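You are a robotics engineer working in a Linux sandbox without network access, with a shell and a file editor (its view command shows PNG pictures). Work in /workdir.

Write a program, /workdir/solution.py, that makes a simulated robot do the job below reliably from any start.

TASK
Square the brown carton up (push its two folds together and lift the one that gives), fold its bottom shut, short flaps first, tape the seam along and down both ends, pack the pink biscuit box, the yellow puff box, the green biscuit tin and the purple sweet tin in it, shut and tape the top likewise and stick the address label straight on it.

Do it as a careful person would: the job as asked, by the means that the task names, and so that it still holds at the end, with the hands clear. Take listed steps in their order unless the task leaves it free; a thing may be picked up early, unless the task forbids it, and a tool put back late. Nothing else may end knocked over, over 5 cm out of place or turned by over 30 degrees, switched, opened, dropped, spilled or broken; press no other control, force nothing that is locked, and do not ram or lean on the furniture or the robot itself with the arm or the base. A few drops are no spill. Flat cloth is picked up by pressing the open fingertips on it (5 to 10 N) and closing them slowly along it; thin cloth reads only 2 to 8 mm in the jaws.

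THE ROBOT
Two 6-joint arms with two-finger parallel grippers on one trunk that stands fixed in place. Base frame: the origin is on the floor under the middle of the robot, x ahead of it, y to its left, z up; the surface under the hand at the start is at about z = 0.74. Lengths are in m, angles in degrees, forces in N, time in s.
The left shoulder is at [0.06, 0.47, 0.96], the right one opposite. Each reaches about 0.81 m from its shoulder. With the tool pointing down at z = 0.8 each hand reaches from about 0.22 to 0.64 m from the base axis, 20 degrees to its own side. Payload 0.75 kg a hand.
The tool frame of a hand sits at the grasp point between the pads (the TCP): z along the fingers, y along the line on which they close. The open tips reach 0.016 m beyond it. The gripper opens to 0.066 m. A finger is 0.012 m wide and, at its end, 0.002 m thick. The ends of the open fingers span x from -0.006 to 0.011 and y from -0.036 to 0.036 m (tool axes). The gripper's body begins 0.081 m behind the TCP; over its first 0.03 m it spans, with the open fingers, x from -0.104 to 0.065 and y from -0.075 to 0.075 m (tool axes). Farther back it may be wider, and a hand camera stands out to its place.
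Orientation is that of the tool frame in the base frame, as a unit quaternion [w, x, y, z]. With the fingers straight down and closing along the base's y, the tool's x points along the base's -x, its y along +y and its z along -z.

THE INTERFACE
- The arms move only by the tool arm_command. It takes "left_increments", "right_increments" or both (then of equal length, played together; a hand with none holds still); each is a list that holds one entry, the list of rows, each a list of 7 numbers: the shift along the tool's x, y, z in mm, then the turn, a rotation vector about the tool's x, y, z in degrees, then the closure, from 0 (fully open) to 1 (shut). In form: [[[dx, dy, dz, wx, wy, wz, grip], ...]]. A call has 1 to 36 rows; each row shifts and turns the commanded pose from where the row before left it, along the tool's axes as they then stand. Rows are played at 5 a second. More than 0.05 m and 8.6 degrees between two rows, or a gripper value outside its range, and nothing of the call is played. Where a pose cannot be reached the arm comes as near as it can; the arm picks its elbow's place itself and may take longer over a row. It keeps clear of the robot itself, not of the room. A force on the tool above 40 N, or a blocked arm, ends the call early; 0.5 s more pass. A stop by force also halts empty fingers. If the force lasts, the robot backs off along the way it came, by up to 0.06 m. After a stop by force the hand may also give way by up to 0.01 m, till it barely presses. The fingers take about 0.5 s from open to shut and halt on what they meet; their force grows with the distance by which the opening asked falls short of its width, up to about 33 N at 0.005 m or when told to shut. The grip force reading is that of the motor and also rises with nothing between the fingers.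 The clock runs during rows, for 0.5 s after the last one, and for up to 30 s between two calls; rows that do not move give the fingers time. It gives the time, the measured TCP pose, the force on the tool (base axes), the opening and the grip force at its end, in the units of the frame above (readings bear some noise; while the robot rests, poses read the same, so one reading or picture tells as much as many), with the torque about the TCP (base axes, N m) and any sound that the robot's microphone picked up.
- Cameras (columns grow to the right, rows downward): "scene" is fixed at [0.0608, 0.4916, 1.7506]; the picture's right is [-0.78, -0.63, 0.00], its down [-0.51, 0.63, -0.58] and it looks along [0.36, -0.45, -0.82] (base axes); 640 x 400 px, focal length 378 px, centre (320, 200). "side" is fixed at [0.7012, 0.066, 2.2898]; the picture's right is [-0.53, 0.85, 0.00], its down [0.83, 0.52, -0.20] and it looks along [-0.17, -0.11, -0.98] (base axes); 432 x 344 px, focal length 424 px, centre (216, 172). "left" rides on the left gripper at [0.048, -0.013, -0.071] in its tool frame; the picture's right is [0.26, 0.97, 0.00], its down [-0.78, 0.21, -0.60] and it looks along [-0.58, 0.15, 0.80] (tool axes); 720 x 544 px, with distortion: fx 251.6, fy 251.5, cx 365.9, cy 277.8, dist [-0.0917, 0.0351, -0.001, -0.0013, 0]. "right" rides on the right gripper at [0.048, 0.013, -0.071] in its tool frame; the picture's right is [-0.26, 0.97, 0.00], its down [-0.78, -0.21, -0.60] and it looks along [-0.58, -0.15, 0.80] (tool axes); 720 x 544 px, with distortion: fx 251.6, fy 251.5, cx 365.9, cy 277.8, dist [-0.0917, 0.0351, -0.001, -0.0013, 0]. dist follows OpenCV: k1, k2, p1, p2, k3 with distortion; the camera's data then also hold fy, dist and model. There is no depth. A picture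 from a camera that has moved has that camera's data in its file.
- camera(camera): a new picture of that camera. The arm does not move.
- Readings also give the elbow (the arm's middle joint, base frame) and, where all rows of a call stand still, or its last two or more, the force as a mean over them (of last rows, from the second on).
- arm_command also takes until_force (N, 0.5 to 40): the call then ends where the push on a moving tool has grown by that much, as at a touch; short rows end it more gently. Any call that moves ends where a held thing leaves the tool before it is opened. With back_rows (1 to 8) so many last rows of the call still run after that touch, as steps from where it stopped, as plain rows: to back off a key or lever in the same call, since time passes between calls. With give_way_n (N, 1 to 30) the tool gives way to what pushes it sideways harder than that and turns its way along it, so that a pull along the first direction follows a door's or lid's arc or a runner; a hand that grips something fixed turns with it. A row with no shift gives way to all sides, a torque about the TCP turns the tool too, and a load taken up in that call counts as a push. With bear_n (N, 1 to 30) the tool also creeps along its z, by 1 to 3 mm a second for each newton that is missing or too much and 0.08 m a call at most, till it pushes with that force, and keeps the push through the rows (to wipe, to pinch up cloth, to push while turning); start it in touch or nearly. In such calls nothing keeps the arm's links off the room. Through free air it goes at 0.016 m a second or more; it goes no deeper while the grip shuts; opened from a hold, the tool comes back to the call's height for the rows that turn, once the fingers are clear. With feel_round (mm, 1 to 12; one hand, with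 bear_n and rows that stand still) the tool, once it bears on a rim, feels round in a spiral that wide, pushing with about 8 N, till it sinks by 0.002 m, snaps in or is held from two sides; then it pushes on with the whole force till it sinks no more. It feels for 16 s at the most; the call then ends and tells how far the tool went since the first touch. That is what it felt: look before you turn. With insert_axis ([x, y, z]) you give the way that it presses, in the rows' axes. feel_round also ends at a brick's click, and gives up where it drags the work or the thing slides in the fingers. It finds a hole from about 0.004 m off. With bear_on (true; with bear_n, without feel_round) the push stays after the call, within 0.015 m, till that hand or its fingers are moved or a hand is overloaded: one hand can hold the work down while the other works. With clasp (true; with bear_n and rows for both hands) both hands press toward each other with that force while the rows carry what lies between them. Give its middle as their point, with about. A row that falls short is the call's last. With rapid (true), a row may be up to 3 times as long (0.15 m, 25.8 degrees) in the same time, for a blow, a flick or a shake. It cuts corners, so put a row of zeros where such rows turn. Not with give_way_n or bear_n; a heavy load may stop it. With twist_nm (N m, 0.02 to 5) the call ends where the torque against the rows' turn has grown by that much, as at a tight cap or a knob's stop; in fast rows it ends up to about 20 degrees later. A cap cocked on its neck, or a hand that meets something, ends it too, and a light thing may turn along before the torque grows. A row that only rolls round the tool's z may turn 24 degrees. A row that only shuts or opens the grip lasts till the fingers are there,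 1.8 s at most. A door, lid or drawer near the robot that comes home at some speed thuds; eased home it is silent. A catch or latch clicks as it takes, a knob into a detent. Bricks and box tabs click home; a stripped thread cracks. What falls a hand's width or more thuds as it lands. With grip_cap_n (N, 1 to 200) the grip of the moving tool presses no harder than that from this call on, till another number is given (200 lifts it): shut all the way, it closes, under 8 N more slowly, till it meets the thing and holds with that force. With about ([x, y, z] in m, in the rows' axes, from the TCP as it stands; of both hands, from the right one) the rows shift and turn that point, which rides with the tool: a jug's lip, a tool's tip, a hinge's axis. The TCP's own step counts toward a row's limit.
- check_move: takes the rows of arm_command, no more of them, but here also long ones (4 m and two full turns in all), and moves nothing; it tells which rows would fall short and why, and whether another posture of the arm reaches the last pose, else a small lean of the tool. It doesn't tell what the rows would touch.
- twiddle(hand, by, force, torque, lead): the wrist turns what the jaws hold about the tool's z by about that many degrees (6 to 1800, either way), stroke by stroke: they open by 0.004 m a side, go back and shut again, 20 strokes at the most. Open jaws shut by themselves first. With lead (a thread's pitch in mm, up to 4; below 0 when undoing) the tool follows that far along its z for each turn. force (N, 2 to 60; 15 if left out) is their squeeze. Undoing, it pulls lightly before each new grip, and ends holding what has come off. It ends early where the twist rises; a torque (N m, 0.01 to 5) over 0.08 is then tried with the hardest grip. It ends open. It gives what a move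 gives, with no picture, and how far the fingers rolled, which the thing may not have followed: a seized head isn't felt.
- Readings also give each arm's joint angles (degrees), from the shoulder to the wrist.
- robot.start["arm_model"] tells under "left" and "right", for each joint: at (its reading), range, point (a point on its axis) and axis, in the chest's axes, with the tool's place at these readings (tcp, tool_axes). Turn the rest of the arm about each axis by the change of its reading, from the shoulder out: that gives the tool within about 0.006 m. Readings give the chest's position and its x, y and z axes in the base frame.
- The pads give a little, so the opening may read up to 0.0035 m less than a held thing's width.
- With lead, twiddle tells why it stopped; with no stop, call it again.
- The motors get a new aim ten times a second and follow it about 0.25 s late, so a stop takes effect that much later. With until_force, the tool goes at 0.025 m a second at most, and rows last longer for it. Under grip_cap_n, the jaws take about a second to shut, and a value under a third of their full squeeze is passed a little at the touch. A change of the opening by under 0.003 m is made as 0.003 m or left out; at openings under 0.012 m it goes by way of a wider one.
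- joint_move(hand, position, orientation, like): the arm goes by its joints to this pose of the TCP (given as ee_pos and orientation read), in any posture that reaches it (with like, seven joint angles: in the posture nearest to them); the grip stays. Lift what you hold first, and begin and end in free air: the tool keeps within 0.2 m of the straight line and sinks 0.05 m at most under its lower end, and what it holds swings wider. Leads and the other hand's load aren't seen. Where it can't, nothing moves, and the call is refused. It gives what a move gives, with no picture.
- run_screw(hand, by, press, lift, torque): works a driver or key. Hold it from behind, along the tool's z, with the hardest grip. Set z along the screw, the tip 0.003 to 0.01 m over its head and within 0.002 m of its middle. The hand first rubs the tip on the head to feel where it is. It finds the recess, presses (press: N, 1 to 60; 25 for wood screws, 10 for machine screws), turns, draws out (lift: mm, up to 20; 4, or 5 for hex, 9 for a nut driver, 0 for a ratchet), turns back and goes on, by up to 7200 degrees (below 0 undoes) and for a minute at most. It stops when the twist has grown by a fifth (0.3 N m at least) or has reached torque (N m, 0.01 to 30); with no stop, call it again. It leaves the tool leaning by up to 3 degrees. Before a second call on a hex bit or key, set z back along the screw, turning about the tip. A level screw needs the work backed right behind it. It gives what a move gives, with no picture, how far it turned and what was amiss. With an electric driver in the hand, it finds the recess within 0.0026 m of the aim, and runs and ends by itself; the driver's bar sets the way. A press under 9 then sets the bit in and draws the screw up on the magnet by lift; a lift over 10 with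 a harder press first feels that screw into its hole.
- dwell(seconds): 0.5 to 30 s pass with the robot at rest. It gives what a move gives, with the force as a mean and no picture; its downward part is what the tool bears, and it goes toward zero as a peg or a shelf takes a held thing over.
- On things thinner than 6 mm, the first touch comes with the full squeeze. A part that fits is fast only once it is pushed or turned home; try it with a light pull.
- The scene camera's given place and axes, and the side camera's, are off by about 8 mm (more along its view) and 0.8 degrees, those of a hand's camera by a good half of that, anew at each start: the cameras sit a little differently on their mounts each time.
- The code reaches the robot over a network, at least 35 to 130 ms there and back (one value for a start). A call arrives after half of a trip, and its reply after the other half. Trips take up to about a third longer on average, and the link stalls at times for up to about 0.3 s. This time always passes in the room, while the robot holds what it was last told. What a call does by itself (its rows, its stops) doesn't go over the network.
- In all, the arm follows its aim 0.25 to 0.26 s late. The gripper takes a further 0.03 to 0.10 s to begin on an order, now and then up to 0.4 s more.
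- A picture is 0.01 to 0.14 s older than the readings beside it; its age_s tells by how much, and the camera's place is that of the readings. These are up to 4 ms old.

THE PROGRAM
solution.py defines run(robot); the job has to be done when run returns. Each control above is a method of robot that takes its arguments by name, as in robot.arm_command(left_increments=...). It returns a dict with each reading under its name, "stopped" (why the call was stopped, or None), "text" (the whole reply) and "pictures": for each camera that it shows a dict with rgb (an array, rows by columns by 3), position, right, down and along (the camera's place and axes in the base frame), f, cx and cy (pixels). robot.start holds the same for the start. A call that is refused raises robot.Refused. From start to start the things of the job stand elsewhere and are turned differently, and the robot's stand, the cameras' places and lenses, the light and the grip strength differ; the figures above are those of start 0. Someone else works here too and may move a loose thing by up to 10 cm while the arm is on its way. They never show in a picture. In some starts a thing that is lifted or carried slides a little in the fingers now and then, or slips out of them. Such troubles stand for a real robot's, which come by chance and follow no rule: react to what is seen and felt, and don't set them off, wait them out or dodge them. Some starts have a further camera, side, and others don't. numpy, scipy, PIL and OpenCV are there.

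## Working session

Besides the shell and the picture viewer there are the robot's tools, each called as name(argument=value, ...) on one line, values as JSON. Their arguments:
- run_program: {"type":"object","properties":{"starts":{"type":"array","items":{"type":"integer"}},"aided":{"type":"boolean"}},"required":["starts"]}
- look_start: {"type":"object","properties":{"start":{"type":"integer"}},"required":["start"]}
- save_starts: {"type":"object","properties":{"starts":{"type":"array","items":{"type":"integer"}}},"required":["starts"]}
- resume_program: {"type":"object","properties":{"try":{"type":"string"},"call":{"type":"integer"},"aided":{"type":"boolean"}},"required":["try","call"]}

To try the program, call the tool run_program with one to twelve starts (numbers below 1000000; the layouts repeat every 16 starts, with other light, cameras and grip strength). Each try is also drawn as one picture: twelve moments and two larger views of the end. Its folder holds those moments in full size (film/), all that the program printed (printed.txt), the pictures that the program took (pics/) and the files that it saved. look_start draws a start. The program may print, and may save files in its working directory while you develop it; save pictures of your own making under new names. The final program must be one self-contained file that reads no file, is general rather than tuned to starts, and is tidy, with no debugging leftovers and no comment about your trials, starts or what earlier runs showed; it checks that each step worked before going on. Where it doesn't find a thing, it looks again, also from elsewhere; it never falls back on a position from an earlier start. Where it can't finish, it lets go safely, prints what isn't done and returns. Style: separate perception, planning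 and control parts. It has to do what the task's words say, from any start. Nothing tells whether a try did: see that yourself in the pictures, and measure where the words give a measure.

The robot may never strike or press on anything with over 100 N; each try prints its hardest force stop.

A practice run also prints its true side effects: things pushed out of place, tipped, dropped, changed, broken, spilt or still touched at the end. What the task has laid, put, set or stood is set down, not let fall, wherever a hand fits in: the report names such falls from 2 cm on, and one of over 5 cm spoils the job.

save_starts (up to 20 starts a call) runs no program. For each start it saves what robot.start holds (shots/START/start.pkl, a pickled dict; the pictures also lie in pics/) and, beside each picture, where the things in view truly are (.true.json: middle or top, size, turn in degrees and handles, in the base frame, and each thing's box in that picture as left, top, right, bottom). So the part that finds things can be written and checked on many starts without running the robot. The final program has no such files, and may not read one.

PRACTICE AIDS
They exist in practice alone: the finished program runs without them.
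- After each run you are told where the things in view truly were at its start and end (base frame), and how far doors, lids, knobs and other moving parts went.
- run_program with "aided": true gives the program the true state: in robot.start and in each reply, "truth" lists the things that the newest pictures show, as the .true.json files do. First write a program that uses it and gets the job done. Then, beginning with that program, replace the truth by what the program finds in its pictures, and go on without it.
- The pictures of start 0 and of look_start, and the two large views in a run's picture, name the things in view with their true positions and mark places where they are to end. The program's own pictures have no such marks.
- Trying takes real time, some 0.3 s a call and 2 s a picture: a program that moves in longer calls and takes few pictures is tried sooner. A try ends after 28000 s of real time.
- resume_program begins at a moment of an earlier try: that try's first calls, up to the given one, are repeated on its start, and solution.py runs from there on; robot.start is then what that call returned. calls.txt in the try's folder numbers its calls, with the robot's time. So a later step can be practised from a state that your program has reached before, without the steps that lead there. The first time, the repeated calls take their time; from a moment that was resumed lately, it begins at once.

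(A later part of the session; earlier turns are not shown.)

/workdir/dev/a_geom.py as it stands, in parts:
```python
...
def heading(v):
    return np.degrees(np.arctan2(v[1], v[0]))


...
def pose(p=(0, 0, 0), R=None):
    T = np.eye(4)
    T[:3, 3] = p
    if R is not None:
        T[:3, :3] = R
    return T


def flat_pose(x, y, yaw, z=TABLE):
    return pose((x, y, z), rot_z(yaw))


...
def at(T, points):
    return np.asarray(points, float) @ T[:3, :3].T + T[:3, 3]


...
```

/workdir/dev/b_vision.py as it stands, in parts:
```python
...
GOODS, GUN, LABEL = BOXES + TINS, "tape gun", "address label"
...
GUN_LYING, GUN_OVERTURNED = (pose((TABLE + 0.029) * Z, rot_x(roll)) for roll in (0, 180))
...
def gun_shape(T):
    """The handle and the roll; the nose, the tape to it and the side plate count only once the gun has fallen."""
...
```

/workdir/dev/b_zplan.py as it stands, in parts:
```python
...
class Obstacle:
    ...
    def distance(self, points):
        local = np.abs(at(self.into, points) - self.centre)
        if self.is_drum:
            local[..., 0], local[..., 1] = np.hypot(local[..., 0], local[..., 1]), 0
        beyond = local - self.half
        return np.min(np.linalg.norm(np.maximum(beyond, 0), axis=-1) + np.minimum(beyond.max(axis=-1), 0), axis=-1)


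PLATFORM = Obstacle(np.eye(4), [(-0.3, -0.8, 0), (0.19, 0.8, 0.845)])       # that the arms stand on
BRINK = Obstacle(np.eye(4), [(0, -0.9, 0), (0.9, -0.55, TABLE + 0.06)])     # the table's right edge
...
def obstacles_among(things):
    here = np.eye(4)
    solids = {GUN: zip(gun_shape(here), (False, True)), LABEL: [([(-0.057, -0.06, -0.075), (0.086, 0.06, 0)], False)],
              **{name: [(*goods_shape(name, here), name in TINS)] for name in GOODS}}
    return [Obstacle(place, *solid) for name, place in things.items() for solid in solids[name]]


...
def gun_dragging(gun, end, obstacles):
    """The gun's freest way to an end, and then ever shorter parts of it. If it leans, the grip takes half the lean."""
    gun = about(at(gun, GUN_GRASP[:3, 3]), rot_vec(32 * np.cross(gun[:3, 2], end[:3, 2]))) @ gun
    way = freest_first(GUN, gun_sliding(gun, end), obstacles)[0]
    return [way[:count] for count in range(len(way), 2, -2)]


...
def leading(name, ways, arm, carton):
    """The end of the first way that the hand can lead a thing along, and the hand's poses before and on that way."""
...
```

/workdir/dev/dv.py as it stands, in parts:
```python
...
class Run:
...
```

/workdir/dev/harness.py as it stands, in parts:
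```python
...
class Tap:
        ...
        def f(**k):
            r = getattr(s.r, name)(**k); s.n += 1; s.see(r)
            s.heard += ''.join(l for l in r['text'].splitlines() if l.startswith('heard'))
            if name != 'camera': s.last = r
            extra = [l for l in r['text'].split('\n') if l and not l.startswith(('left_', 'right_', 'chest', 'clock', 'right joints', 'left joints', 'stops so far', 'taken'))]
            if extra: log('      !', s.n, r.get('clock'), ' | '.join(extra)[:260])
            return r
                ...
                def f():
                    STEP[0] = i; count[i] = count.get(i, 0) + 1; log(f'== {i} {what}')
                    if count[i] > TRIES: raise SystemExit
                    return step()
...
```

```bash
cd /workdir/dev; cat d_job.py
```

```text
# ======================================================================
# The job
# ======================================================================

CALIBRATION_POSTURES = {
    "left": [(51, 18, 100, 58, 60, 28), (56, 36, 79, 50, 43, 38), (50, 44, 59, 43, 90, 53),
             (54, 30, 77, 10, 99, -20), (58, 45, 48, -39, 99, -61), (47, 34, 71, -32, 67, -86),
             (45, 27, 87, -29, 30, -117), (53, 50, 51, -9, 34, -160), (67, 29, 94, -55, 67, -29),
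             (40, 46, 55, -164, -39, 21), (50, 44, 59, -137, -90, -127), (57, 52, 49, 138, -58, 46),
             (53, 40, 74, 144, -23, 55), (61, 31, 78, 129, -70, 90), (51, 42, 55, 154, -95, 117),
             (41, 48, 60, 42, 33, 164)],
    "right": [(38, 14, 107, 40, 76, -4), (44, 46, 63, 35, 104, 2), (66, 25, 94, -41, 88, -25),
              (52, 49, 51, -38, 92, -84), (64, 48, 58, -45, 48, -155), (36, 35, 74, -14, 35, -150),
              (43, 18, 102, -59, 30, -84), (51, 34, 82, -124, -47, -102), (57, 40, 60, -153, -90, -110),
              (37, 35, 76, -164, -24, 6), (66, 31, 85, 159, -21, -6), (50, 43, 55, 148, -49, 30),
              (42, 39, 65, 161, -93, 102), (62, 20, 101, 124, -66, 119), (55, 28, 97, 65, 35, 36),
              (54, 38, 75, 11, 29, 164)]}
SURVEY = ((0.43, 0.37, 0, 5), (0.33, 0.37, 0, 0), (0.5, 0.33, -40, 25),        # x, y, azimuth, tilt
          (0.4, 0.2, -20, 0), (0.34, 0.38, -60, 15), (0.45, 0.52, 20, 5), (0.6, 0.4, 0, 25))
CLOSE_LOOKS = ((0, 5, 0.25), (0, 0, 0.34), (40, 15, 0.33), (-40, 15, 0.33))     # azimuth, tilt, distance
SQUEEZES = ((0.02, 15), (0.017, 17), (0.023, 17))       # opening of the right fingers, force
LANES = (0.0, -0.007, 0.007)                            # how far beside the seam the roller aims
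TAPING_PLACE = flat_pose(0.40, -0.038, 51)              # aslant, to spare the right shoulder at the far end
HANDLE_WIDTHS, ROLL_WIDTHS, GOODS_HEIGHTS = (0.019, 0.034), (0.043, 0.064), (0.031, 0.042)
GENTLE, FIRM = 9, 200                                   # limits of the grip force
POINTED = closure(0.002)
BOTH_OPEN, BOTH_POINTED = dict.fromkeys(SIDE, OPEN), dict.fromkeys(SIDE, POINTED)


def require(condition, otherwise):
    if not condition:
        raise Trouble(otherwise)


def is_near(A, B, distance, degrees=180):
    D = inv(A) @ B
    return np.linalg.norm(D[:2, 3]) < distance and abs(heading(D[:3, 0])) <= degrees


def outlooks(hand):
    """Target, azimuth, tilt and distance of views that cover a hand's side of the table."""
    return [((x, y * SIDE[hand], TABLE + 0.04), azimuth * SIDE[hand], tilt, 0.33) for x, y, azimuth, tilt in SURVEY]


def both(pose_of):
    return {hand: pose_of(hand) for hand in SIDE}


class Job:
    """The steps of the job. Each looks first, and raises Trouble unless it sees or feels that it has worked."""

    def __init__(self, robot):
        self.body = Body(robot)
        self.left, self.right = self.body.arms.values()
        self.carton = None
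        self.things, self.surveyed, self.grips = {}, {}, Counter()
        self.squeezes = cycle(SQUEEZES)
        self.lanes = deque(LANES)
        self.lane_tried = False
        self.sticking_up = None         # the end at which the goods kept a short flap from being creased fully
        self.gun_home = None
        self.label_taken = False

    def steps(self):
        def shutting(side):
            return [(f"fold the short flaps of the {side}", self.fold_short_flaps),
                    (f"fold the long flaps of the {side}", self.fold_long_flaps), (f"tape the {side}", self.tape_seam)]

        return [("find the carton", self.calibrate), ("find the other things", self.survey),
                ("square the carton up", self.square_up), ("stand it bottom up", self.stand_up), *shutting("bottom"),
                ("set the carton straight", self.set_straight), ("turn it over", self.turn_over),
                ("open its flaps wide", self.spread_flaps),
                *((f"pack the {name}", partial(self.pack, name)) for name in GOODS),
                *shutting("top"), ("stick the label on", self.stick_label), ("take the hands away", self.park)]

    # ---- looking

    def calibrate(self):
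        body, views = self.body, []
        for hand in SIDE:
            body.place(hand, forward(hand, PARK))
        for hand, postures in CALIBRATION_POSTURES.items():
            for posture in postures:
                body.swing(**{hand: [np.array(posture, float)]})
                views += body.views(hand)
            body.swing(**{hand: [PARK]})
        carton = calibrate(views)
        require(carton, "the flat carton is not seen, or it was moved meanwhile")
        for arm in body.arms.values():
            arm.aim, arm.synced = arm.joints, False
        self.expect(carton)

    def survey(self):
        for hand, names in (("left", GOODS), ("right", (GUN, LABEL))):
            for outlook in outlooks(hand):
                missing = [name for name in names if name not in self.things]
                if missing:
                    view = self.look(hand, *outlook)
                    found = {name: find_thing(view, name) for name in missing}
                    self.things.update({name: place for name, place in found.items() if place is not None})
        missing = [name for name in (*GOODS, GUN, LABEL) if name not in self.things]
        require(not missing, "not seen: " + ", ".join(missing))
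        self.surveyed = dict(self.things)
        self.body.obstacles["leaflet"] = Obstacle(self.things[LABEL], [(0.11, -0.4, -0.1), (0.4, 0.25, 0.2)])

    def look(self, hand, target, azimuth, tilt, distance):
        self.body.travel({hand: OPEN}, **{hand: [viewpoint(hand, np.array(target), azimuth, tilt, distance)]})
        return self.body.views(hand)[0]

    def see_thing(self, name):
        """Measure a thing from close by, where it was last or else wherever it is found."""
        hand = "left" if name in GOODS else "right"

        def look_for(expected, *outlook):
            view = self.look(hand, *outlook)
            view.in_the_way += self.carton.solids() if name in GOODS else []
            return find_thing(view, name, expected)

        for outlook in [None, *outlooks(hand)]:
            last = self.things[name] if outlook is None else look_for(None, *outlook)
            for angles in CLOSE_LOOKS if last is not None else ():
                place = look_for(last, last[:3, 3], *angles)
                if place is not None and not is_near(place, last, 0.06):
                    closer = look_for(place, place[:3, 3], *CLOSE_LOOKS[0])
                    place = place if closer is None else closer
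                if place is not None:
                    self.things[name] = place
                    return place
        raise Trouble(f"the {name} is not seen")

    def expect(self, carton):
        frame = flat_pose(carton.x, carton.y, carton.yaw)
        self.body.obstacles["carton"] = Obstacle(frame, at(inv(frame), np.vstack(carton.solids())))
        self.carton = carton
        return carton

    def see_carton(self, *others, spread=(3, 8, 8, 8, 8), hands=tuple(SIDE)):
        """Measure the carton, which is as expected or like one of the others."""
        target = self.carton.middle[:3, 3]
        for azimuth, tilt, distance in ((50, 30, 0.33), (25, 20, 0.38), (80, 35, 0.38)):
            poses = {hand: [viewpoint(hand, target, -SIDE[hand] * azimuth, tilt, distance)] for hand in hands}
            self.body.travel(dict.fromkeys(hands, OPEN), **poses)
            carton = find_carton(self.body.views(*hands), [self.carton, *others], np.array(spread, float))
            if carton:
                return self.expect(carton)
        raise Trouble("the carton is not seen as it should be")

    def push_both(self, frame, left, right):
        self.body.press(left=frame[:3, :3] @ left, right=frame[:3, :3] @ right)

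    # ---- squaring up

    def square_up(self):
        hands = [shifted(PLANTED, (-0.02, 0.016, 0)), shifted(in_rising_fold(2), (-0.02, -0.016, 0))]
        places = [flat_pose(x, y, 0) for x in (0.45, 0.465, 0.475) for y in (0.03, 0.045, 0.015, 0.06, 0.052, 0, -0.02)]
        place = roomiest(places, hands, self.things)
        room = min(0.004, room_at(place, hands, self.things) - 0.005)
        for _ in range(9):
            others = [Carton.lying_on(self.carton.base, shear) for shear in (FLAT, 65, 35)]
            carton = self.see_carton(*others, spread=(15, 0, 0, 0, 0))
            if abs(carton.shear) < 18:
                return
            if carton.shear < 79:
                self.raise_walls()
            elif is_near(carton.base, place, 0.014, 4) and room_at(carton.base, hands, self.things) > room:
                self.pop_open(*next(self.squeezes))
            else:
                self.drag_flat(place)
        raise Trouble("the carton does not stay open")

    def drag_flat(self, place):
        body, base = self.body, self.carton.base

        def tips(hand, frame, up):
            return within_reach(hand, raised(frame @ on_flat_carton(hand), up))

        way = [blend(base, place, t) for t in (0.25, 0.5, 0.75, 1)]
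        body.approach(0.12, BOTH_OPEN, **both(lambda h: [tips(h, base, 0.1), tips(h, base, 0.008), tips(h, place, 0)]))
        sunk = body.feel_down(*SIDE)
        body.press(left=-6 * Z, right=-6 * Z)
        body.move(0.06, **both(lambda h: [tips(h, frame, 0.008 - sunk[h]) for frame in way]))
        lag = np.mean([(arm.goal - arm.pose)[:3, 3] for arm in body.arms.values()], axis=0) * (1, 1, 0)
        body.move(0.03, **both(lambda h: shifted(body.arms[h].goal, lag)))
        body.press(left=0, right=0)
        body.move(0.04, **both(lambda h: tips(h, place, 0.012)))
        body.move(0.15, **both(lambda h: tips(h, place, 0.1)))
        self.expect(Carton.lying_on(place, FLAT))

    def bend(self, base, level, right_pose, angles, push, backing=None):
        """Lead the right fold up through some angles, while the left hand backs the low one."""
        self.push_both(base, (0, -push[0], -1.5), (0, push[0], -push[1]))
        right = [within_reach("right", raised(base @ right_pose(angle), level["right"]))
                 for angle in np.linspace(*angles, 6)[1:]]
        left = {} if backing is None else {"left": raised(base @ backing, level["left"])}
        self.body.move(0.05, right=right, **left)

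    def reach_folds(self, base, right, opening, feeling):
        """Come down beside both folds. Returns how much higher than expected the feeling hands find the table."""
        self.body.approach(0.12, {"left": closure(STOP_OPENING), "right": closure(opening)},
                           left=[base @ shifted(PLANTED, (0, 0.016, up)) for up in (0.11, 0.007)],
                           right=[base @ shifted(right, (0, -0.016, up)) for up in (0.11, 0.007)])
        sunk = self.body.feel_down(*feeling)
        require(min(sunk.values()) > 0, "the fingers have come down on something")
        return both(lambda h: 0.007 - sunk.get(h, sunk["left"]))

    def spread_of_hands(self):
        """How much farther apart the hands are than they would be on the folds of a carton that follows them."""
        return ((self.left.pose - self.left.goal) - (self.right.pose - self.right.goal))[1, 3]

    def pop_open(self, opening, force):
        """Push the folds together and lift the right one, till the creases keep the walls a little apart."""
        body, base = self.body, self.carton.base @ pose(-0.02 * X)
        aside, fold = flat_pose(0.43, min(base[1, 3], -0.04), 0), partial(in_rising_fold, opening=opening)
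        level = self.reach_folds(base, fold(2), opening, SIDE)
        self.push_both(base, (0, -5, -2), (0, 5, -1.5))
        body.move(0.02, left=raised(base @ PLANTED, level["left"]), right=raised(base @ fold(2), level["right"]))
        self.bend(base, level, fold, (2, 11), (5, 0), PLANTED)
        require(self.spread_of_hands() > -0.011, "the folds are not between the fingers")
        for angles, push in (((11, 11), (9, 0.5)), ((11, 11), (12, 1)), ((11, 12), (force, 1)), ((12, 20), (force, 2)),
                             ((20, 24), (11, 2)), ((24, 45), (7, 2))):
            self.bend(base, level, fold, angles, push, PLANTED)
        gave = abs(self.spread_of_hands()) < 0.014
        way = ((base, (45, 48), (6, 3), SKIMMING), (aside, (48, 50), (6, 3), SKIMMING),
               (aside, (50, 62), (6, 3), LEANING), (aside, (62, 85), (5, 5), LEANING),
               (aside, (85, 62), (3, 2), LEANING), (aside, (62, 50), (3, 1), SKIMMING),
               (base, (50, 50), (3, 1), SKIMMING), (base, (50, 22), (0, 0), PLANTED))
        for frame, *stage in way if gave else [(base, (45, 3), (3, 0), PLANTED)]:
            self.bend(frame, level, fold, *stage)
        body.press(left=0, right=0)
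        body.move(0.08, **both(lambda h: [shifted(body.arms[h].goal, (0, 0.015 * SIDE[h], up)) for up in (0.004, 0.1)]))
        self.expect(Carton.lying_on(self.carton.base, 68 if gave else FLAT))

    def raise_walls(self):
        """Bend the walls well past square, so that they spring back to about square."""
        body, base, angle = self.body, self.carton.base, 90 - self.carton.shear
        aside, half_up = flat_pose(0.45, min(base[1, 3], -0.04), 0), max(angle, 50)
        level = self.reach_folds(base, round_rising_fold(angle, 0.008), 0.055, ["left"])
        body.move(0.025, left=raised(base @ PLANTED, level["left"]),
                  right=raised(base @ round_rising_fold(angle, 0.008), level["right"]))
        way = ((base, (angle, angle), (4, 1), PLANTED), (base, (angle, half_up), (7, 3), PLANTED),
               (base, (half_up, half_up), (7, 3), SKIMMING), (aside, (half_up, half_up), (7, 3), SKIMMING),
               (aside, (half_up, 72), (7, 5), LEANING), (aside, (72, 90), (5, 8), LEANING))
        for frame, *stage in way:
            self.bend(frame, level, round_rising_fold, *stage)
        body.press(left=0, right=(0, 4, -12))
        body.move(0.05, left=shifted(self.left.goal, (0, 0.012, 0.015)), right=self.right.goal)
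        body.move(0.15, left=[shifted(self.left.goal, d) for d in ((0, 0.01, 0.07), (0, 0.13, 0.13))])
        for angles, push in (((90, 107), (3, 9)), ((107, 121), (1, 6)), ((121, 136), (0, 4)), ((136, 97), (0, 3))):
            self.bend(aside, level, round_rising_fold, angles, push)
        body.press(left=0, right=0)
        body.move(0.05, right=[shifted(self.right.goal, (0, -back, up)) for back, up in ((0.01, 0.012), (0.06, 0.016))])
        body.move(0.15, right=shifted(self.right.goal, (0, -0.02, 0.07)))
        self.expect(Carton.lying_on(aside, 9))

    def stand_up(self):
        """Take the carton by its short bottom flaps and stand it on the open top ones."""
        body, carton = self.body, self.carton
        if carton.stance != "lying":
            carton = self.see_carton(Carton.lying_on(flat_pose(0.45, -0.02, 0), 9), spread=(8, 0, 0, 0, 0))
        if carton.stance == "lying":
            standing = Carton.standing("bottom up", flat_pose(0.37, -0.015, 0), (0, 0, 0, 0))
< truncated lines 264-495 >
... (rim @ pose((0, SIDE[h] * END_WALL, -0.02), rot_x(-90 * SIDE[h])), 0.009))}
        seen = {name: [] for name in faces}
        for turn, tilt in ((0, 30), (-15, 42), (20, 36)):
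            for hand, s in SIDE.items():
                azimuth = self.carton.yaw - s * (90 - turn) - 20 * (s < 0)
                view = self.look(hand, at(rim, (0, 0.08 * s, 0)), azimuth, tilt, 0.24)
                for name in ("top", hand):
                    seen[name].append(tape_cover(view, *faces[name]))
            if all(np.mean(np.fmax.reduce(covers) == 1) > 0.95 for covers in seen.values()):
                return True
        return False

    # ---- turning over

    def set_straight(self):
        places = [flat_pose(0.38, y, yaw) for yaw in (0, 8, 16) for y in (-0.02, -0.01, -0.03, 0, -0.04)]
        self.see_carton(spread=(2, 0, 0, 0, 0))
        self.drag_carton(roomiest(places, [on_end_wall(hand, 0.083, 10, 90, 0, 0.01) for hand in SIDE], self.things))

    def drag_carton(self, place):
        """Drag the standing carton to a place between the fingertips."""
        body = self.body

        def tips(hand, frame, off=0.0, up=0.0):
            return within_reach(hand, frame @ on_end_wall(hand, up, 40, 90, -0.7 * heading(frame[:3, 0]), off), 0.583)

        for _ in range(3):
            middle = self.carton.middle
            if is_near(middle, place, 0.015, 5):
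                return
            body.approach(0.1, BOTH_POINTED, **both(lambda h: [tips(h, middle, 0.025, 0.1), tips(h, middle, 0.02)]))
            body.move(0.04, **both(lambda h: tips(h, middle)))
            end = self.expect(Carton.standing(self.carton.stance, place, self.carton.flaps)).middle
            for frame in (blend(middle, end, t) for t in np.linspace(0, 1, 5)):
                self.push_both(frame, -6 * Y, 6 * Y)
                body.move(0.08, **both(lambda h: tips(h, frame)))
            body.press(left=0, right=0)
            body.move(0.08, **both(lambda h: [tips(h, end, 0.015), tips(h, end, 0.025, 0.1)]))
            self.see_carton(spread=(2, 0, 0, 0, 0))
        require(is_near(self.carton.middle, place, 0.02, 7), "the carton does not follow the fingers")

    def turn_over(self):
        """Hold the carton by its ends between the fingertips, and roll it over."""
        body = self.body
        if self.carton.stance == "bottom up":
            place = flat_pose(self.carton.x, self.carton.y, self.carton.yaw)

            def tips(*way):
                return both(lambda h: [place @ on_end_wall(h, up, rise, roll, 0, off) for up, rise, roll, off in way])

            rolling = [(0.19, 3, roll, 0) for roll in range(90, 271, 30)]
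            body.approach(0.1, BOTH_POINTED,
                          **tips((0.2, 25, 90, 0.02), (0.095, 12, 90, 0.011), *rolling, (0.083, 9, 270, 0)))
            body.move(0.04, **tips((0.095, 10, 90, 0)))
            self.push_both(place, -7 * Y, 7 * Y)
            body.hold(2, **BOTH_POINTED)
            body.move(0.09, **tips(*rolling, (0.095, 9, 270, 0)))
            body.move(0.03, **tips((0.083, 10, 270, 0)))
            self.expect(Carton.standing("upright", place, (0, 0, 0, 0)))
            body.press(left=0, right=0)
            body.move(0.04, **tips((0.083, 10, 270, 0.008), (0.11, 10, 270, 0.016)))
            body.move(0.15, **tips((0.22, 5, 270, 0.04)))
        self.see_carton()

    def spread_flaps(self):
        """Bend the long flaps outward, so that a hand fits between them."""
        body, rim = self.body, self.carton.rim
        body.approach(0.1, BOTH_POINTED, **both(lambda h: [rim @ raised(inside_long_flap(h, angle), up)
                                                           for angle, up in ((-20, 0.06), (-15, 0), (80, 0))]))
        for start, end, outward, down in ((-15, 20, 1, 0), (20, 50, 1, 1), (50, 80, 0, 2)):
            self.push_both(rim, (-outward, 0, -down), (outward, 0, -down))
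            body.move(0.05, **both(lambda h: [rim @ inside_long_flap(h, a) for a in np.linspace(start, end, 4)]))
        body.press(left=0, right=0)
        body.move(0.1, **both(lambda h: [rim @ inside_long_flap(h, 50), rim @ inside_long_flap(h, 20),
                                         rim @ shifted(inside_long_flap(h, 20), (0, 0.05 * SIDE[h], 0.1))]))
        self.expect(self.carton.with_flaps(-30, -30, 0, 0))
        carton = self.see_carton(self.carton.with_flaps(0, 0, 0, 0), spread=(3, 15, 15, 8, 8))
        require(max(carton.flaps[:2]) < -10, "a long flap is still in the way")

    # ---- packing and labelling

    def pack(self, name):
        body, left, rim = self.body, self.left, self.see_carton().rim
        body.travel(right=PARK)
        hold, size, place = gripping_goods(name), size_of(name), place_in_carton(name)
        way_in = [within_reach("left", rim @ shifted(place, (-inward * place[0, 3], 0, up)) @ hold, 0.585)
                  for inward, up in ((1, 0.1 - place[2, 3] + size[2]), (0.6, 0.1), (0.1, 0.02), (0, 0))]
        fallen_in = self.see_in_carton(name) if self.grips[name] else None
        if fallen_in is not None:
            if not (self.grips[name] == 1 and lies_properly(fallen_in) and is_in_carton(fallen_in, rim, 0.035)):
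                return      # it is packed as it lies: the fingers don't get at it

        for looks_left in (2, 1, 0):
            thing = self.see_goods(name) if fallen_in is None else fallen_in
            grasp = goods_grasp(name, thing, rim)
            body.approach(0.15, {"left": OPEN}, left=[within_reach("left", raised(grasp, 0.13)), raised(grasp, 0.05),
                                                      grasp, *carrying(grasp, way_in[0]), *way_in])
            seen = find_goods(body.views("left")[0], name, [thing[2, 3] - size[2]], thing)
            if seen is not None and lies_properly(seen) and is_near(goods_grasp(name, seen, rim), grasp, 0.015, 10):
                grasp = goods_grasp(name, seen, rim)
                break
            if looks_left:
                body.move(0.15, left=within_reach("left", raised(grasp, 0.13)))
        self.grips[name] += 1
        body.move(0.06, left=[raised(grasp, 0.03), grasp])
        body.hold(6, cap=GENTLE, left=SHUT)
        require(abs(left.width - size[1] + 0.001) < 0.004, f"the {name} is not in the fingers")
        left.held = block(inv(hold), size, (0, 0, -size[2] / 2))
        body.move(0.13, left=[*carrying(grasp, way_in[0]), *way_in[:2]])
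        require(left.width > size[1] - 0.006, f"the {name} has slipped out")
        body.move(0.08, left=way_in[2])
        body.move(0.04, left=way_in[3])
        require(left.width > size[1] - 0.006, f"the {name} has slipped out")
        left.held = NOTHING
        body.hold(3, left=closure(size[1] + 0.007))
        body.move(0.1, left=way_in[2::-1])

    def see_in_carton(self, name):
        """Where in the carton a box or tin lies, or None."""
        rim = self.carton.rim
        floors = rim[2, 3] + INNER_FLOOR + np.array([0] if name in BOXES else [BOX_SIZE[2], 0])
        for azimuth in (0, -50):
            place = find_goods(self.look("left", (*rim[:2, 3], floors[0]), azimuth, 0, 0.33), name, floors)
            if place is not None and is_in_carton(place, rim):
                return place
        return None

    def see_goods(self, name):
        """Measure a box or tin. If it has fallen beside the carton or on its side, that is put right first."""
        carton = self.body.obstacles["carton"]
        others = obstacles_among({other: self.things[other] for other in GOODS[GOODS.index(name) + 1:]})
        for _ in range(5):
            place = self.see_thing(name)
            grasps = ([goods_grasp(name, place, self.carton.rim)] if lies_properly(place) else
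                      [place @ grip for grip in grips_on(name, place)])
            if all(crowding_by(carton, grasp) for grasp in grasps):
                self.draw_aside(name, place)
            elif lies_properly(place):
                return place
            else:
                self.lead(name, goods_righting(name, place, self.surveyed[name], [carton, *others]), GOODS_HEIGHTS)
        raise Trouble(f"the {name} does not come to lie flat and free")

    def draw_aside(self, name, place):
        body, tips = self.body, partial(on_top_of, name, place)
        body.approach(0.08, {"left": closure(0.015)}, left=[tips(0.04, 0.09), tips(0, 0.008), tips(0.06, 0)])
        body.press(left=-4 * Z)
        body.move(0.03, left=[tips(0, 0), tips(0.06, 0)])
        body.press(left=0)
        body.move(0.08, left=tips(0.06, 0.08))
        self.things[name] = shifted(place, 0.06 * Y)

    def stick_label(self):
        body = self.body
        if not len(self.right.held):
            if not is_near(self.see_carton(spread=(2, 0, 0, 0, 0)).middle, TAPING_PLACE, 0.04, 15):
                self.drag_carton(TAPING_PLACE)
            if not self.label_taken or self.see_label_on(self.carton.rim) is None:
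                self.take_label()
        if len(self.right.held):
            self.lay_label()
        else:
            self.hold_label_down()
        self.dab(-0.02, -0.042)
        body.press(left=0)
        body.move(0.1, left=self.carton.rim @ on_label(0, 0.08))
        stuck = self.see_label_on(self.see_carton(spread=(2, 0, 0, 0, 0)).rim)
        require(stuck is not None, "the label is not seen on the carton")
        require(abs(wrap(heading(stuck[:3, 0]) - self.carton.yaw - 90, 180)) < 8, "the label is askew")

    def take_label(self):
        body, label = self.body, self.see_thing(LABEL)
        body.approach(0.08, {"right": closure(0.026)}, right=[
            label @ pinching_label(*place) for place in ((-0.09, 0.07), (-0.075, 0), (-0.045, 0), (-0.035, 0.15, 80))])
        body.move(0.04, right=label @ pinching_label(-0.045, 0))
        body.hold(4, cap=FIRM, right=SHUT)
        self.label_taken, self.right.held = True, LABEL_OUTLINE
        body.move(0.03, right=[label @ pinching_label(-0.043, 0.02), label @ pinching_label(-0.038, 0.05)])
        body.move(0.05, right=[label @ pinching_label(-0.038, 0.1, 65), label @ pinching_label(-0.038, 0.15, 80)])

    def lay_label(self):
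        """Let the label's far end down on the carton, hold it there with the left hand, and slip the right one off."""
        body, turn = self.body, np.zeros(3)

        def laying(*way):
            return [within_reach("right", self.carton.rim @ laying_label(*place, turn), 0.59) for place in way]

        for _ in range(3):
            rim = self.carton.rim
            body.approach(0.08, right=laying((-0.04, 0.15), (-0.026, 0.085), (-0.042, 0.008)))
            if is_near(rim, self.see_carton(spread=(2, 0, 0, 0, 0), hands=["left"]).rim, 0.01, 3):
                break
            body.move(0.08, right=raised(self.right.goal, 0.05))
        self.right.held = NOTHING
        hanging = find_hanging_label(body.views("left")[0],
                                     pose(at(self.right.pose, FINGERTIP), rim[:3, :3] @ rot_z(90) @ rot_y(35)))
        if hanging is not None:
            turn = np.clip(np.degrees(np.cross(X, (inv(self.carton.rim) @ hanging)[:3, 1])), -15, 15)
        body.move(0.04, right=laying((-0.026, 0.085), (-0.024, 0.06), (-0.036, 0.035), (-0.042, 0.008)))
        self.hold_label_down()
        body.move(0.03, {"right": closure(0.012)}, right=laying((-0.042, 0.011)))
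        body.hold(3, right=closure(0.012))
        body.move(0.03, right=laying((-0.085, 0.016)))
        body.move(0.1, right=within_reach("right", rim @ touch((-0.08, -0.13, 0.08), tool(90, 45, 90), FINGERTIP)))

    def hold_label_down(self):
        self.body.approach(0.08, {"left": closure(0.04)},
                           left=[self.carton.rim @ on_label(*place) for place in ((0.06, 0.07), (0.045, 0.012))])
        self.dab(0.045, 0.01)

    def see_label_on(self, rim):
        for azimuth, tilt in ((-50, 15), (-10, 25), (-90, 30)):
            view = self.look("left", at(rim, (-0.03, 0, 0)), azimuth, tilt, 0.24)
            stuck = find_shape(view, [white], label_shape, [pose((rim[2, 3] + 0.002) * Z)], 180)
            if stuck is not None and is_near(rim, stuck, 0.06):
                return stuck
        return None

    def dab(self, *places):
        """Press the label on at some places along it, and stay on the last."""
        rim = self.carton.rim
        for along in places:
            self.body.press(left=0)
            self.body.move(0.06, left=[raised(self.left.goal, 0.01), rim @ on_label(along, 0.012)])
            self.body.press(left=-7 * Z)
            self.body.move(0.03, left=rim @ on_label(along, 0.001))

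    # ---- ending, and getting out of trouble

    def lead(self, name, ways, widths):
        """Take a fallen thing by a part that is within some widths, and lead it along one of its ways."""
        body, (hand, cap) = self.body, ("left", GENTLE) if name in GOODS else ("right", FIRM)
        arm = body.arms[hand]
        end, before, poses = leading(name, ways, arm, body.obstacles["carton"])
        body.approach(0.1, {hand: closure(widths[1] + 0.024)}, **{hand: before + poses})
        for aside in (0, 0.005, -0.005, 0.01, -0.01):
            body.move(0.05, **{hand: [T @ pose(aside * Y) for T in (before[-1], poses[0])]})
            if (inv(arm.pose) @ arm.goal)[2, 3] < 0.009:
                break
            body.move(0.08, **{hand: before[-1] @ pose(aside * Y)})
        else:       # stopped short everywhere, the fingers may be standing on what the thing lies on
            poses = [T @ pose(-0.01 * Z) for T in poses]
            body.move(0.05, **{hand: [before[-1], poses[0]]})
        body.hold(6, cap=cap, **{hand: SHUT})
        require(widths[0] < arm.width < widths[1], f"the {name} is not in the fingers")
        self.things[name] = end
        body.move(0.05, **{hand: poses})
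        body.hold(4, **{hand: closure(widths[1] + 0.034)})
        clear = poses[-1] @ pose(-0.1 * Z)
        body.move(0.05, **{hand: [within_reach(hand, T) for T in (clear, raised(clear, 0.04))]})

    def park(self):
        empty = [hand for hand, arm in self.body.arms.items() if not len(arm.held)]
        self.body.travel(dict.fromkeys(empty, OPEN), left=PARK, right=PARK)

    def let_go(self, for_good):
        """Lift the hands off the work, lay the tape gun back and park. The label is kept if the step is tried again."""
        body = self.body
        body.press(left=0, right=0)
        for hand, arm in body.arms.items():
            arm.push_point = FINGERTIP
            if not (arm.held is GUN_OUTLINE and arm.width > 0.015 or arm.held is LABEL_OUTLINE and not for_good):
                arm.held, arm.load = NOTHING, NO_LOAD
                body.hold(3, **{hand: closure(arm.width + 0.014)})
            for height in (0.03, 0.05, 0.06):
                with suppress(Trouble):
                    body.move(0.1, **{hand: within_reach(hand, raised(arm.goal, height))})
        if self.right.held is GUN_OUTLINE:
            self.put_gun_back()
        self.park()
```

```bash
cd /workdir/dev; sed -n 405,450p d_job.py; sed -n 418,445p b_zplan.py; grep -n "^def blend" -A8 a_geom.py; grep -n "^def wrap" -A4 a_geom.py
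cat > q42.py <<'E'
exec(open('/workdir/dev/dv.py').read())
import time
R=Run('[0-9]*_start320'); j=R.job
print(R.d); print('home',j.gun_home[:3,3],heading(j.gun_home[:3,0]), j.gun_home[2,2]); print('label',j.surveyed[LABEL][:3,3],heading(j.surveyed[LABEL][:3,0]))
E
python3 q42.py
```

```text
    def put_gun_back(self):
        body, right = self.body, self.right
        gun = self.things[GUN] = shifted(self.gun_home, -0.005 * X)
        grasp, above = gun_grasp(gun, right.offsets)
        lowering = gun_raising(shifted(gun, -0.045 * X))[::-1]
        body.approach(0.15, right=[raised(lowering[0], 0.17), raised(lowering[0], 0.01), *lowering, grasp])
        right.load = (0.25, np.zeros(3))
        body.move(0.1, right=lowering)
        body.move(0.05, right=grasp)
        right.held, right.load = NOTHING, NO_LOAD
        body.hold(6, right=[SHUT, SHUT, closure(0.05)])
        body.move(0.1, right=[grasp @ pose(-0.05 * Z), above])

    def tidy_gun(self):
        """See that the tape gun lies as and where it was taken; if it has fallen otherwise, put that right."""
        if self.gun_home is None:
            return
        turning_place = flat_pose(self.gun_home[0, 3] / 2 + 0.19, -0.35, 10, 0) @ GUN_OVERTURNED
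        obstacles = [self.body.obstacles["carton"], *obstacles_among({LABEL: self.things[LABEL]})]
        for _ in range(8):
            gun = self.see_thing(GUN)
            place = self.gun_home if gun[2, 2] > 0 else turning_place
            if is_on_edge(gun):
                self.lead(GUN, gun_righting(gun, self.gun_home, obstacles), ROLL_WIDTHS)
            elif is_leaning(gun) or not is_near(gun, place, 0.02, 10):
                self.lead(GUN, gun_dragging(gun, place, obstacles), HANDLE_WIDTHS)
            elif place is turning_place:
                self.lead(GUN, gun_rolling(gun), HANDLE_WIDTHS)
            else:
                self.gun_home = None
                return
        raise Trouble("the tape gun is not back in its place")

    def run_tape(self, rim):
        """Roll the tape up the right end, along the seam and down the left end, and cut it by tipping the gun."""
        body, right = self.body, self.right
        wall, top = END_WALL + ROLLER_RADIUS, 0.0015 + ROLLER_RADIUS
        lane = rim @ pose((self.lanes[0], 0, 0)) @ GUN_DROOP
        straight, miss = right.width, np.zeros(3)

        def roll(speed, along, up, *way, end=0):
            """Pressing on an end wall levers the jaws open; the opening tells how far the gun has turned in them."""
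            twist = pose(R=rot_z(end * np.clip((right.width - straight) / OPENING_PER_TWIST, 0, 14)))
            body.press(right=rim[:3, :3] @ (0, along, up))
            body.move(speed, right=[lane @ shifted(with_roller(*place), -miss) @ inv(twist) for place in way])

def leading(name, ways, arm, carton):
    """The end of the first way that the hand can lead a thing along, and the hand's poses before and on that way."""
    for way in ways:
        for grip in sorted(grips_on(name, way[0]), key=lambda grip: crowding_by(carton, way[0] @ grip)):
            poses = [within_reach(arm.hand, frame @ grip, pivot=0) for frame in way]
            before = [within_reach(arm.hand, raised(poses[0] @ pose(-0.055 * Z), up)) for up in (0.045, 0)]
            with suppress(Trouble):
                posture_for(arm.hand, before + poses, arm.aim, arm.offsets)
                return way[-1], before, poses
    raise Trouble(f"the {name} lies out of reach")
116:def blend(A, B, t):
117-    R = A[:3, :3] @ rot_vec(turn_of(A[:3, :3].T @ B[:3, :3]) * t)
118-    return pose(A[:3, 3] * (1 - t) + B[:3, 3] * t, R)
119-
120-
121-def square_up(R):
122-    u, _, v = np.linalg.svd(R)
123-    return u @ v
124-
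49:def wrap(deg, period=360.0):
50-    return (deg + period / 2) % period - period / 2
51-
52-
53-def heading(v):Traceback (most recent call last):
  File "/workdir/dev/q42.py", line 3, in <module>
    R=Run('[0-9]*_start320'); j=R.job
  File "<string>", line 56, in __init__
FileNotFoundError: [Errno 2] No such file or directory: '/workdir/runs/147_start320/rec.pkl'
```

```bash
cd /workdir/dev; ls /workdir/runs/147_start320/ | head; head -c 1500 /workdir/runs/147_start320/printed.txt; cat > q42.py <<'E'
exec(open('/workdir/dev/dv.py').read())
import time
for pat in ('153_start226',):
    R=Run(pat); j=R.job
    print('gun',j.surveyed[GUN][:3,3],heading(j.surveyed[GUN][:3,0]), j.surveyed[GUN][2,2]); print('label',j.surveyed[LABEL][:3,3],heading(j.surveyed[LABEL][:3,0]))
home=j.surveyed[GUN]; L=j.surveyed[LABEL].copy(); L[:2,3]=(0.654,-0.345)
obst=[j.body.obstacles['carton'],*obstacles_among({LABEL:L})]
tp=flat_pose(home[0,3]/2+0.19,-0.35,10,0)@GUN_OVERTURNED
print(tp, GUN_OVERTURNED)
def gaps(way):
    pts=np.vstack([at(f,np.vstack(gun_shape(np.eye(4)))) for f in way]); return [round(o.distance(pts).min(),3) for o in (PLATFORM,BRINK,*obst)]
for nm,base,end in (('over',GUN_OVERTURNED,tp),('proper',pose(home[2,3]*Z),home)):
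  for x,y,yaw in ((0.56,-0.27,185),(0.56,-0.27,170),(0.5,-0.3,-150),(0.5,-0.33,90),(0.45,-0.4,20),(0.5,-0.4,-60)):
    g=flat_pose(x,y,yaw,0)@base; t=time.time(); ways=gun_dragging(g,end,obst); w=ways[0]
    try: r=leading(GUN,ways,j.right,obst[0]); r=len(r[2])
    except Trouble as e: r=e
    print(nm,x,y,yaw,f'{time.time()-t:.1f}s',[int(heading(f[:3,0])) for f in w[::2]],w[6][:2,3],'end ok',np.allclose(w[-1],end,atol=1e-6),gaps(w),r)
E
python3 q42.py
```

```text
calls.txt
film
film.png
pics
printed.txt
solution.py
Trouble in trying to tape the bottom: stopped in row 6 (right hand): the held thing left the tool; the commanded pose is now the measured one
Trouble in trying to tape the bottom: the fingers do not pass round the tape gun
Trouble in trying to tape the bottom: the tape does not cover the seam and both ends
The carton is packed, taped and labelled.Traceback (most recent call last):
  File "/workdir/dev/q42.py", line 5, in <module>
    print('gun',j.surveyed[GUN][:3,3],heading(j.surveyed[GUN][:3,0]), j.surveyed[GUN][2,2]); print('label',j.surveyed[LABEL][:3,3],heading(j.surveyed[LABEL][:3,0]))
                ~~~~~~~~~~^^^^^
KeyError: 'tape gun'
```

```bash
cd /workdir/dev; grep -n "^GUN\b\|^GUN,\|^GUN_OVERTURNED\|^PLATFORM\|^BRINK" *.py | grep -v final; cat > q42.py <<'E'
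exec(open('/workdir/dev/dv.py').read())
import time
R=Run('153_start226'); j=R.job; print(j.things.keys())
print('gun',j.things[GUN][:3,3],heading(j.things[GUN][:3,0]), j.things[GUN][2,2]); print('label',j.things[LABEL][:3,3],heading(j.things[LABEL][:3,0]))
home=j.things[GUN]; L=j.things[LABEL].copy(); L[:2,3]=(0.654,-0.345)
obst=[j.body.obstacles['carton'],*obstacles_among({LABEL:L})]
tp=flat_pose(home[0,3]/2+0.19,-0.35,10,0)@GUN_OVERTURNED
print(tp, GUN_OVERTURNED)
def gaps(way):
    pts=np.vstack([at(f,np.vstack(gun_shape(np.eye(4)))) for f in way[3:]]); return [round(float(np.min(o.distance(pts))),3) for o in (PLATFORM,BRINK,*obst)]
for nm,base,end in (('over',GUN_OVERTURNED,tp),('proper',pose(home[2,3]*Z),home)):
  for x,y,yaw in ((0.56,-0.27,185),(0.56,-0.27,170),(0.5,-0.3,-150),(0.5,-0.33,90),(0.45,-0.4,20),(0.5,-0.4,-60)):
    g=flat_pose(x,y,yaw,0)@base; t=time.time(); ways=gun_dragging(g,end,obst); w=ways[0]
    try: r=leading(GUN,ways,j.right,obst[0]); r=len(r[2])
    except Trouble as e: r=e
    print(nm,x,y,yaw,f'{time.time()-t:.1f}s',[int(heading(f[:3,0])) for f in w[::2]],w[6][:2,3],'end ok',np.allclose(w[-1],end,atol=1e-6),gaps(w),r)
E
python3 q42.py
```

```text
b_zplan.py:34:PLATFORM = Obstacle(np.eye(4), [(-0.3, -0.8, 0), (0.19, 0.8, 0.845)])       # that the arms stand on
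b_zplan.py:35:BRINK = Obstacle(np.eye(4), [(0, -0.9, 0), (0.9, -0.55, TABLE + 0.06)])     # the table's right edge
dict_keys(['pink biscuit box', 'green biscuit tin', 'purple sweet tin', 'yellow puff box', 'tape gun', 'address label'])
gun [ 0.457 -0.375  0.769] 8.281623337323083 1.0
label [ 0.65  -0.348  0.815] -0.3908411849256339
[[ 0.985  0.174  0.     0.419]
 [ 0.174 -0.985 -0.    -0.35 ]
 [ 0.     0.    -1.     0.769]
 [ 0.     0.     0.     1.   ]] [[ 1.     0.     0.     0.   ]
 [ 0.    -1.    -0.     0.   ]
 [ 0.     0.    -1.     0.769]
 [ 0.     0.     0.     1.   ]]
over 0.56 -0.27 185 0.2s [-175, 113, 83, 61, 42, 25, 9] [ 0.409 -0.35 ] end ok True [0.061, 0.064, 0.042, 0.069] 13
over 0.56 -0.27 170 0.2s [170, -108, -74, -48, -26, -7, 9] [ 0.409 -0.35 ] end ok True [0.061, 0.111, -0.001, 0.084] 13
over 0.5 -0.3 -150 0.2s [-150, -155, -172, 160, 121, 71, 10] [ 0.379 -0.285] end ok True [0.072, 0.085, 0.056, 0.028] 11
over 0.5 -0.33 90 0.1s [90, 57, 43, 33, 24, 16, 10] [ 0.459 -0.34 ] end ok True [0.072, 0.102, 0.083, 0.033] 13
over 0.45 -0.4 20 0.1s [20, 18, 16, 14, 13, 11, 10] [ 0.434 -0.375] end ok True [0.072, 0.109, 0.112, 0.063] 13
over 0.5 -0.4 -60 0.1s [-59, -58, -52, -42, -28, -11, 10] [ 0.419 -0.375] end ok True [0.072, 0.073, 0.089, 0.08] 13
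proper 0.56 -0.27 185 0.2s [-175, -144, -113, -83, -52, -22, 8] [ 0.429 -0.363] end ok True [0.092, 0.097, 0.013, 0.052] 11
proper 0.56 -0.27 170 0.2s [170, -109, -75, -49, -28, -8, 8] [ 0.469 -0.363] end ok True [0.108, 0.111, 0.007, 0.026] 11
proper 0.5 -0.3 -150 0.2s [-150, -123, -97, -70, -44, -18, 8] [ 0.479 -0.378] end ok True [0.115, 0.088, 0.026, 0.038] 13
proper 0.5 -0.33 90 0.1s [90, 56, 42, 32, 23, 15, 8] [ 0.399 -0.313] end ok True [0.074, 0.102, 0.039, 0.052] 13
proper 0.45 -0.4 20 0.1s [20, 18, 16, 14, 12, 10, 8] [ 0.374 -0.428] end ok True [0.036, 0.054, 0.122, 0.052] 13
proper 0.5 -0.4 -60 0.1s [-59, -58, -52, -42, -29, -12, 8] [ 0.479 -0.348] end ok True [0.116, 0.106, 0.081, 0.025] 13
```

```bash
cd /workdir/dev; ./mk final; python3 /tmp/lint.py; awk 'length>120' ../solution.py; wc -l ../solution.py; cp ../solution.py final_154.py; mkdir -p bak7; cp a_geom.py b_vision.py b_zplan.py c_control.py d_job.py z_run.py bak7/; python3 -c "import ast;ast.parse(open('/workdir/solution.py').read())"; sed -n 275,356p d_job.py; cat z_run.py
```

```text
unused top-level: []
undefined: []
['                trial = overlap(best + step)', '                if trial > score:', '                    score, best = trial, best + step', '        trial = vias + chance.normal(size=(chance.choice([1, 2]), 6)) * spread * (chance.random((2, 6)) < 0.5)', '        if cost(trial) < least:', '            vias, least = trial, cost(trial)', '                self.pop_open(*next(self.squeezes))', '    def pop_open(self, opening, force):', '                print(f"Trouble in trying to {what}: {trouble}")', '            print("Not done:", "; ".join(what for what, _ in steps[number:]))', '    print("The carton is packed, taped and labelled.")']
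2270 ../solution.py
            require(all(0.0012 < arm.width < 0.006 for arm in body.arms.values()), "the flaps are not in the fingers")
            self.expect(standing)
            body.move(0.1, **carry)
            body.hold(3, left=closure(0.03), right=closure(0.03))
            body.move(0.1, **both(lambda h: pose(carry[h][-1][:3, 3] + (-0.01, 0, 0.085), tool(0, -10))))
            self.see_carton()

    # ---- shutting

    def fold_short_flaps(self):
        """Fold the short flaps in, crease them against their walls, and by that grip set the carton aslant."""
        body, rim = self.body, self.see_carton().rim

        def pushing(hand, angle, radius=0.047, off=CARD):
            return within_reach(hand, rim @ over_short_wall(hand, *on_flap(angle, radius, off)))

        def crease(hand):
            """How far below level the inner finger holds its flap."""
            depth = (rim @ over_short_wall(hand, 0.04, 0) - body.arms[hand].pose)[2, 3]
            return np.degrees(np.arctan2(depth, body.arms[hand].width - 2 * CARD))

        body.approach(0.1, BOTH_OPEN,
                      **both(lambda h: [pushing(h, 0, 0.11, 0.035), pushing(h, 0, 0.055, 0.02), pushing(h, 80)]))
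        for start, inward, down in ((0, 3, 0), (40, 1, 2)):
            self.push_both(rim, (0, -inward, -down), (0, inward, -down))
            body.move(0.05, **both(lambda h: [pushing(h, start + step) for step in range(0, 41, 10)]))
        body.press(left=-3 * Z, right=-3 * Z)
        body.move(0.05, **both(lambda h: [rim @ over_short_wall(h, *p) for p in ((0.045, -0.01), (0.04, -0.03))]))
        body.press(left=0, right=0)
        shutting = [closure(opening) for opening in (0.05, 0.036, 0.024, 0.016, 0.011, 0.011)]
        body.hold(6, cap=FIRM, left=shutting, right=shutting)
        self.sticking_up = min(SIDE, key=crease) if min(map(crease, SIDE)) < 62 else None

        aslant = self.expect(Carton.standing(self.carton.stance, TAPING_PLACE, (*self.carton.flaps[:2], 95, 95))).rim
        lift = 0.012 if self.carton.stance == "bottom up" else 0.002
        way = [raised(blend(rim, aslant, t), lift) for t in np.linspace(0, 1, 6)] + [aslant]
        body.move(0.07, **both(lambda h: [frame @ over_short_wall(h, 0.04, -0.03) for frame in way]))
        body.hold(4, left=OPEN, right=OPEN)
        body.move(0.1, **both(lambda h: [within_reach(h, aslant @ over_short_wall(h, *place), 0.585)
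                                         for place in ((0.05, 0.01), (0.03, 0.11))]))
        near, far = self.carton.flaps[:2]
        carton = self.see_carton(*(self.carton.with_flaps(near, far, *short) for short in ((10, 95), (95, 10))))
        require(min(carton.flaps[2:]) > 60, "a short flap stands open")

    def fold_long_flaps(self):
        body, rim, self.lane_tried = self.body, self.see_long_flaps().rim, False
        if self.sticking_up:
            self.tuck_in(self.sticking_up)
        self.bend_long_flaps([self.sticking_up] if self.sticking_up else SIDE)
        body.press(left=0, right=0)
        body.move(0.1, **both(lambda h: [rim @ on_long_flap(h, 60), rim @ on_long_flap(h, 30),
                                         rim @ shifted(on_long_flap(h, 25), (0, 0.05 * SIDE[h], 0.06))]))
        self.expect(self.carton.with_flaps(45, 45, 95, 95))
        require(min(self.see_long_flaps().flaps[:2]) > 18, "a long flap stands open")

    def see_long_flaps(self):
        half_done = [self.carton.with_flaps(*long, 95, 95) for long in ((0, 45), (45, 0))]
        return self.see_carton(*half_done, spread=(3, 12, 12, 0, 0))

    def bend_long_flaps(self, hands):
        body, rim = self.body, self.carton.rim
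        off = 0.022 + FLAP * sind(max(0, -min(self.carton.flaps[:2])))
        way = ((0, 0.105, off), (0, 0.048, off), (0,), (95,))
        body.approach(0.1, dict.fromkeys(hands, POINTED),
                      **{h: [within_reach(h, rim @ on_long_flap(h, *place)) for place in way] for h in hands})
        for start, end, inward, down in ((0, 0, 4, 0), (0, 40, 6, 2), (40, 70, 3, 6), (70, 95, 0, 9)):
            body.press(**{h: rim[:3, :3] @ (-SIDE[h] * inward, 0, -down) for h in hands})
            body.move(0.05, **{h: [rim @ on_long_flap(h, a) for a in np.linspace(start, end, 5)] for h in hands})

    def tuck_in(self, hand):
        """A short flap that sticks up would block the long ones: hold it down while the other hand shuts one on it."""
        body, aside = self.body, self.carton.rim @ pose(0.035 * SIDE[hand] * X)
        above, near, down = (within_reach(hand, aside @ on_end_wall(hand, up, 36, 0, 0, -0.03), 0.583)
                             for up in (0.1, 0.04, -0.012))
        body.approach(0.08, {hand: POINTED}, **{hand: [above, near, down]})
        body.press(**{hand: -10 * Z})
        body.move(0.04, **{hand: down})
        self.bend_long_flaps([body.other(hand).hand])
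        body.press(**{hand: 0})
        body.move(0.08, **{hand: above})

    def tape_seam(self):


def run(robot):
    job = Job(robot)
    steps = job.steps()
    for number, (what, step) in enumerate(steps):
        for tries_left in (3, 2, 1, 0):
            try:
                step()
                break
            except (Trouble, robot.Refused) as trouble:
                print(f"Trouble in trying to {what}: {trouble}")
                with suppress(Trouble, robot.Refused):
                    job.let_go(for_good=not tries_left)
        else:
            print("Not done:", "; ".join(what for what, _ in steps[number:]))
            return
    print("The carton is packed, taped and labelled.")
```

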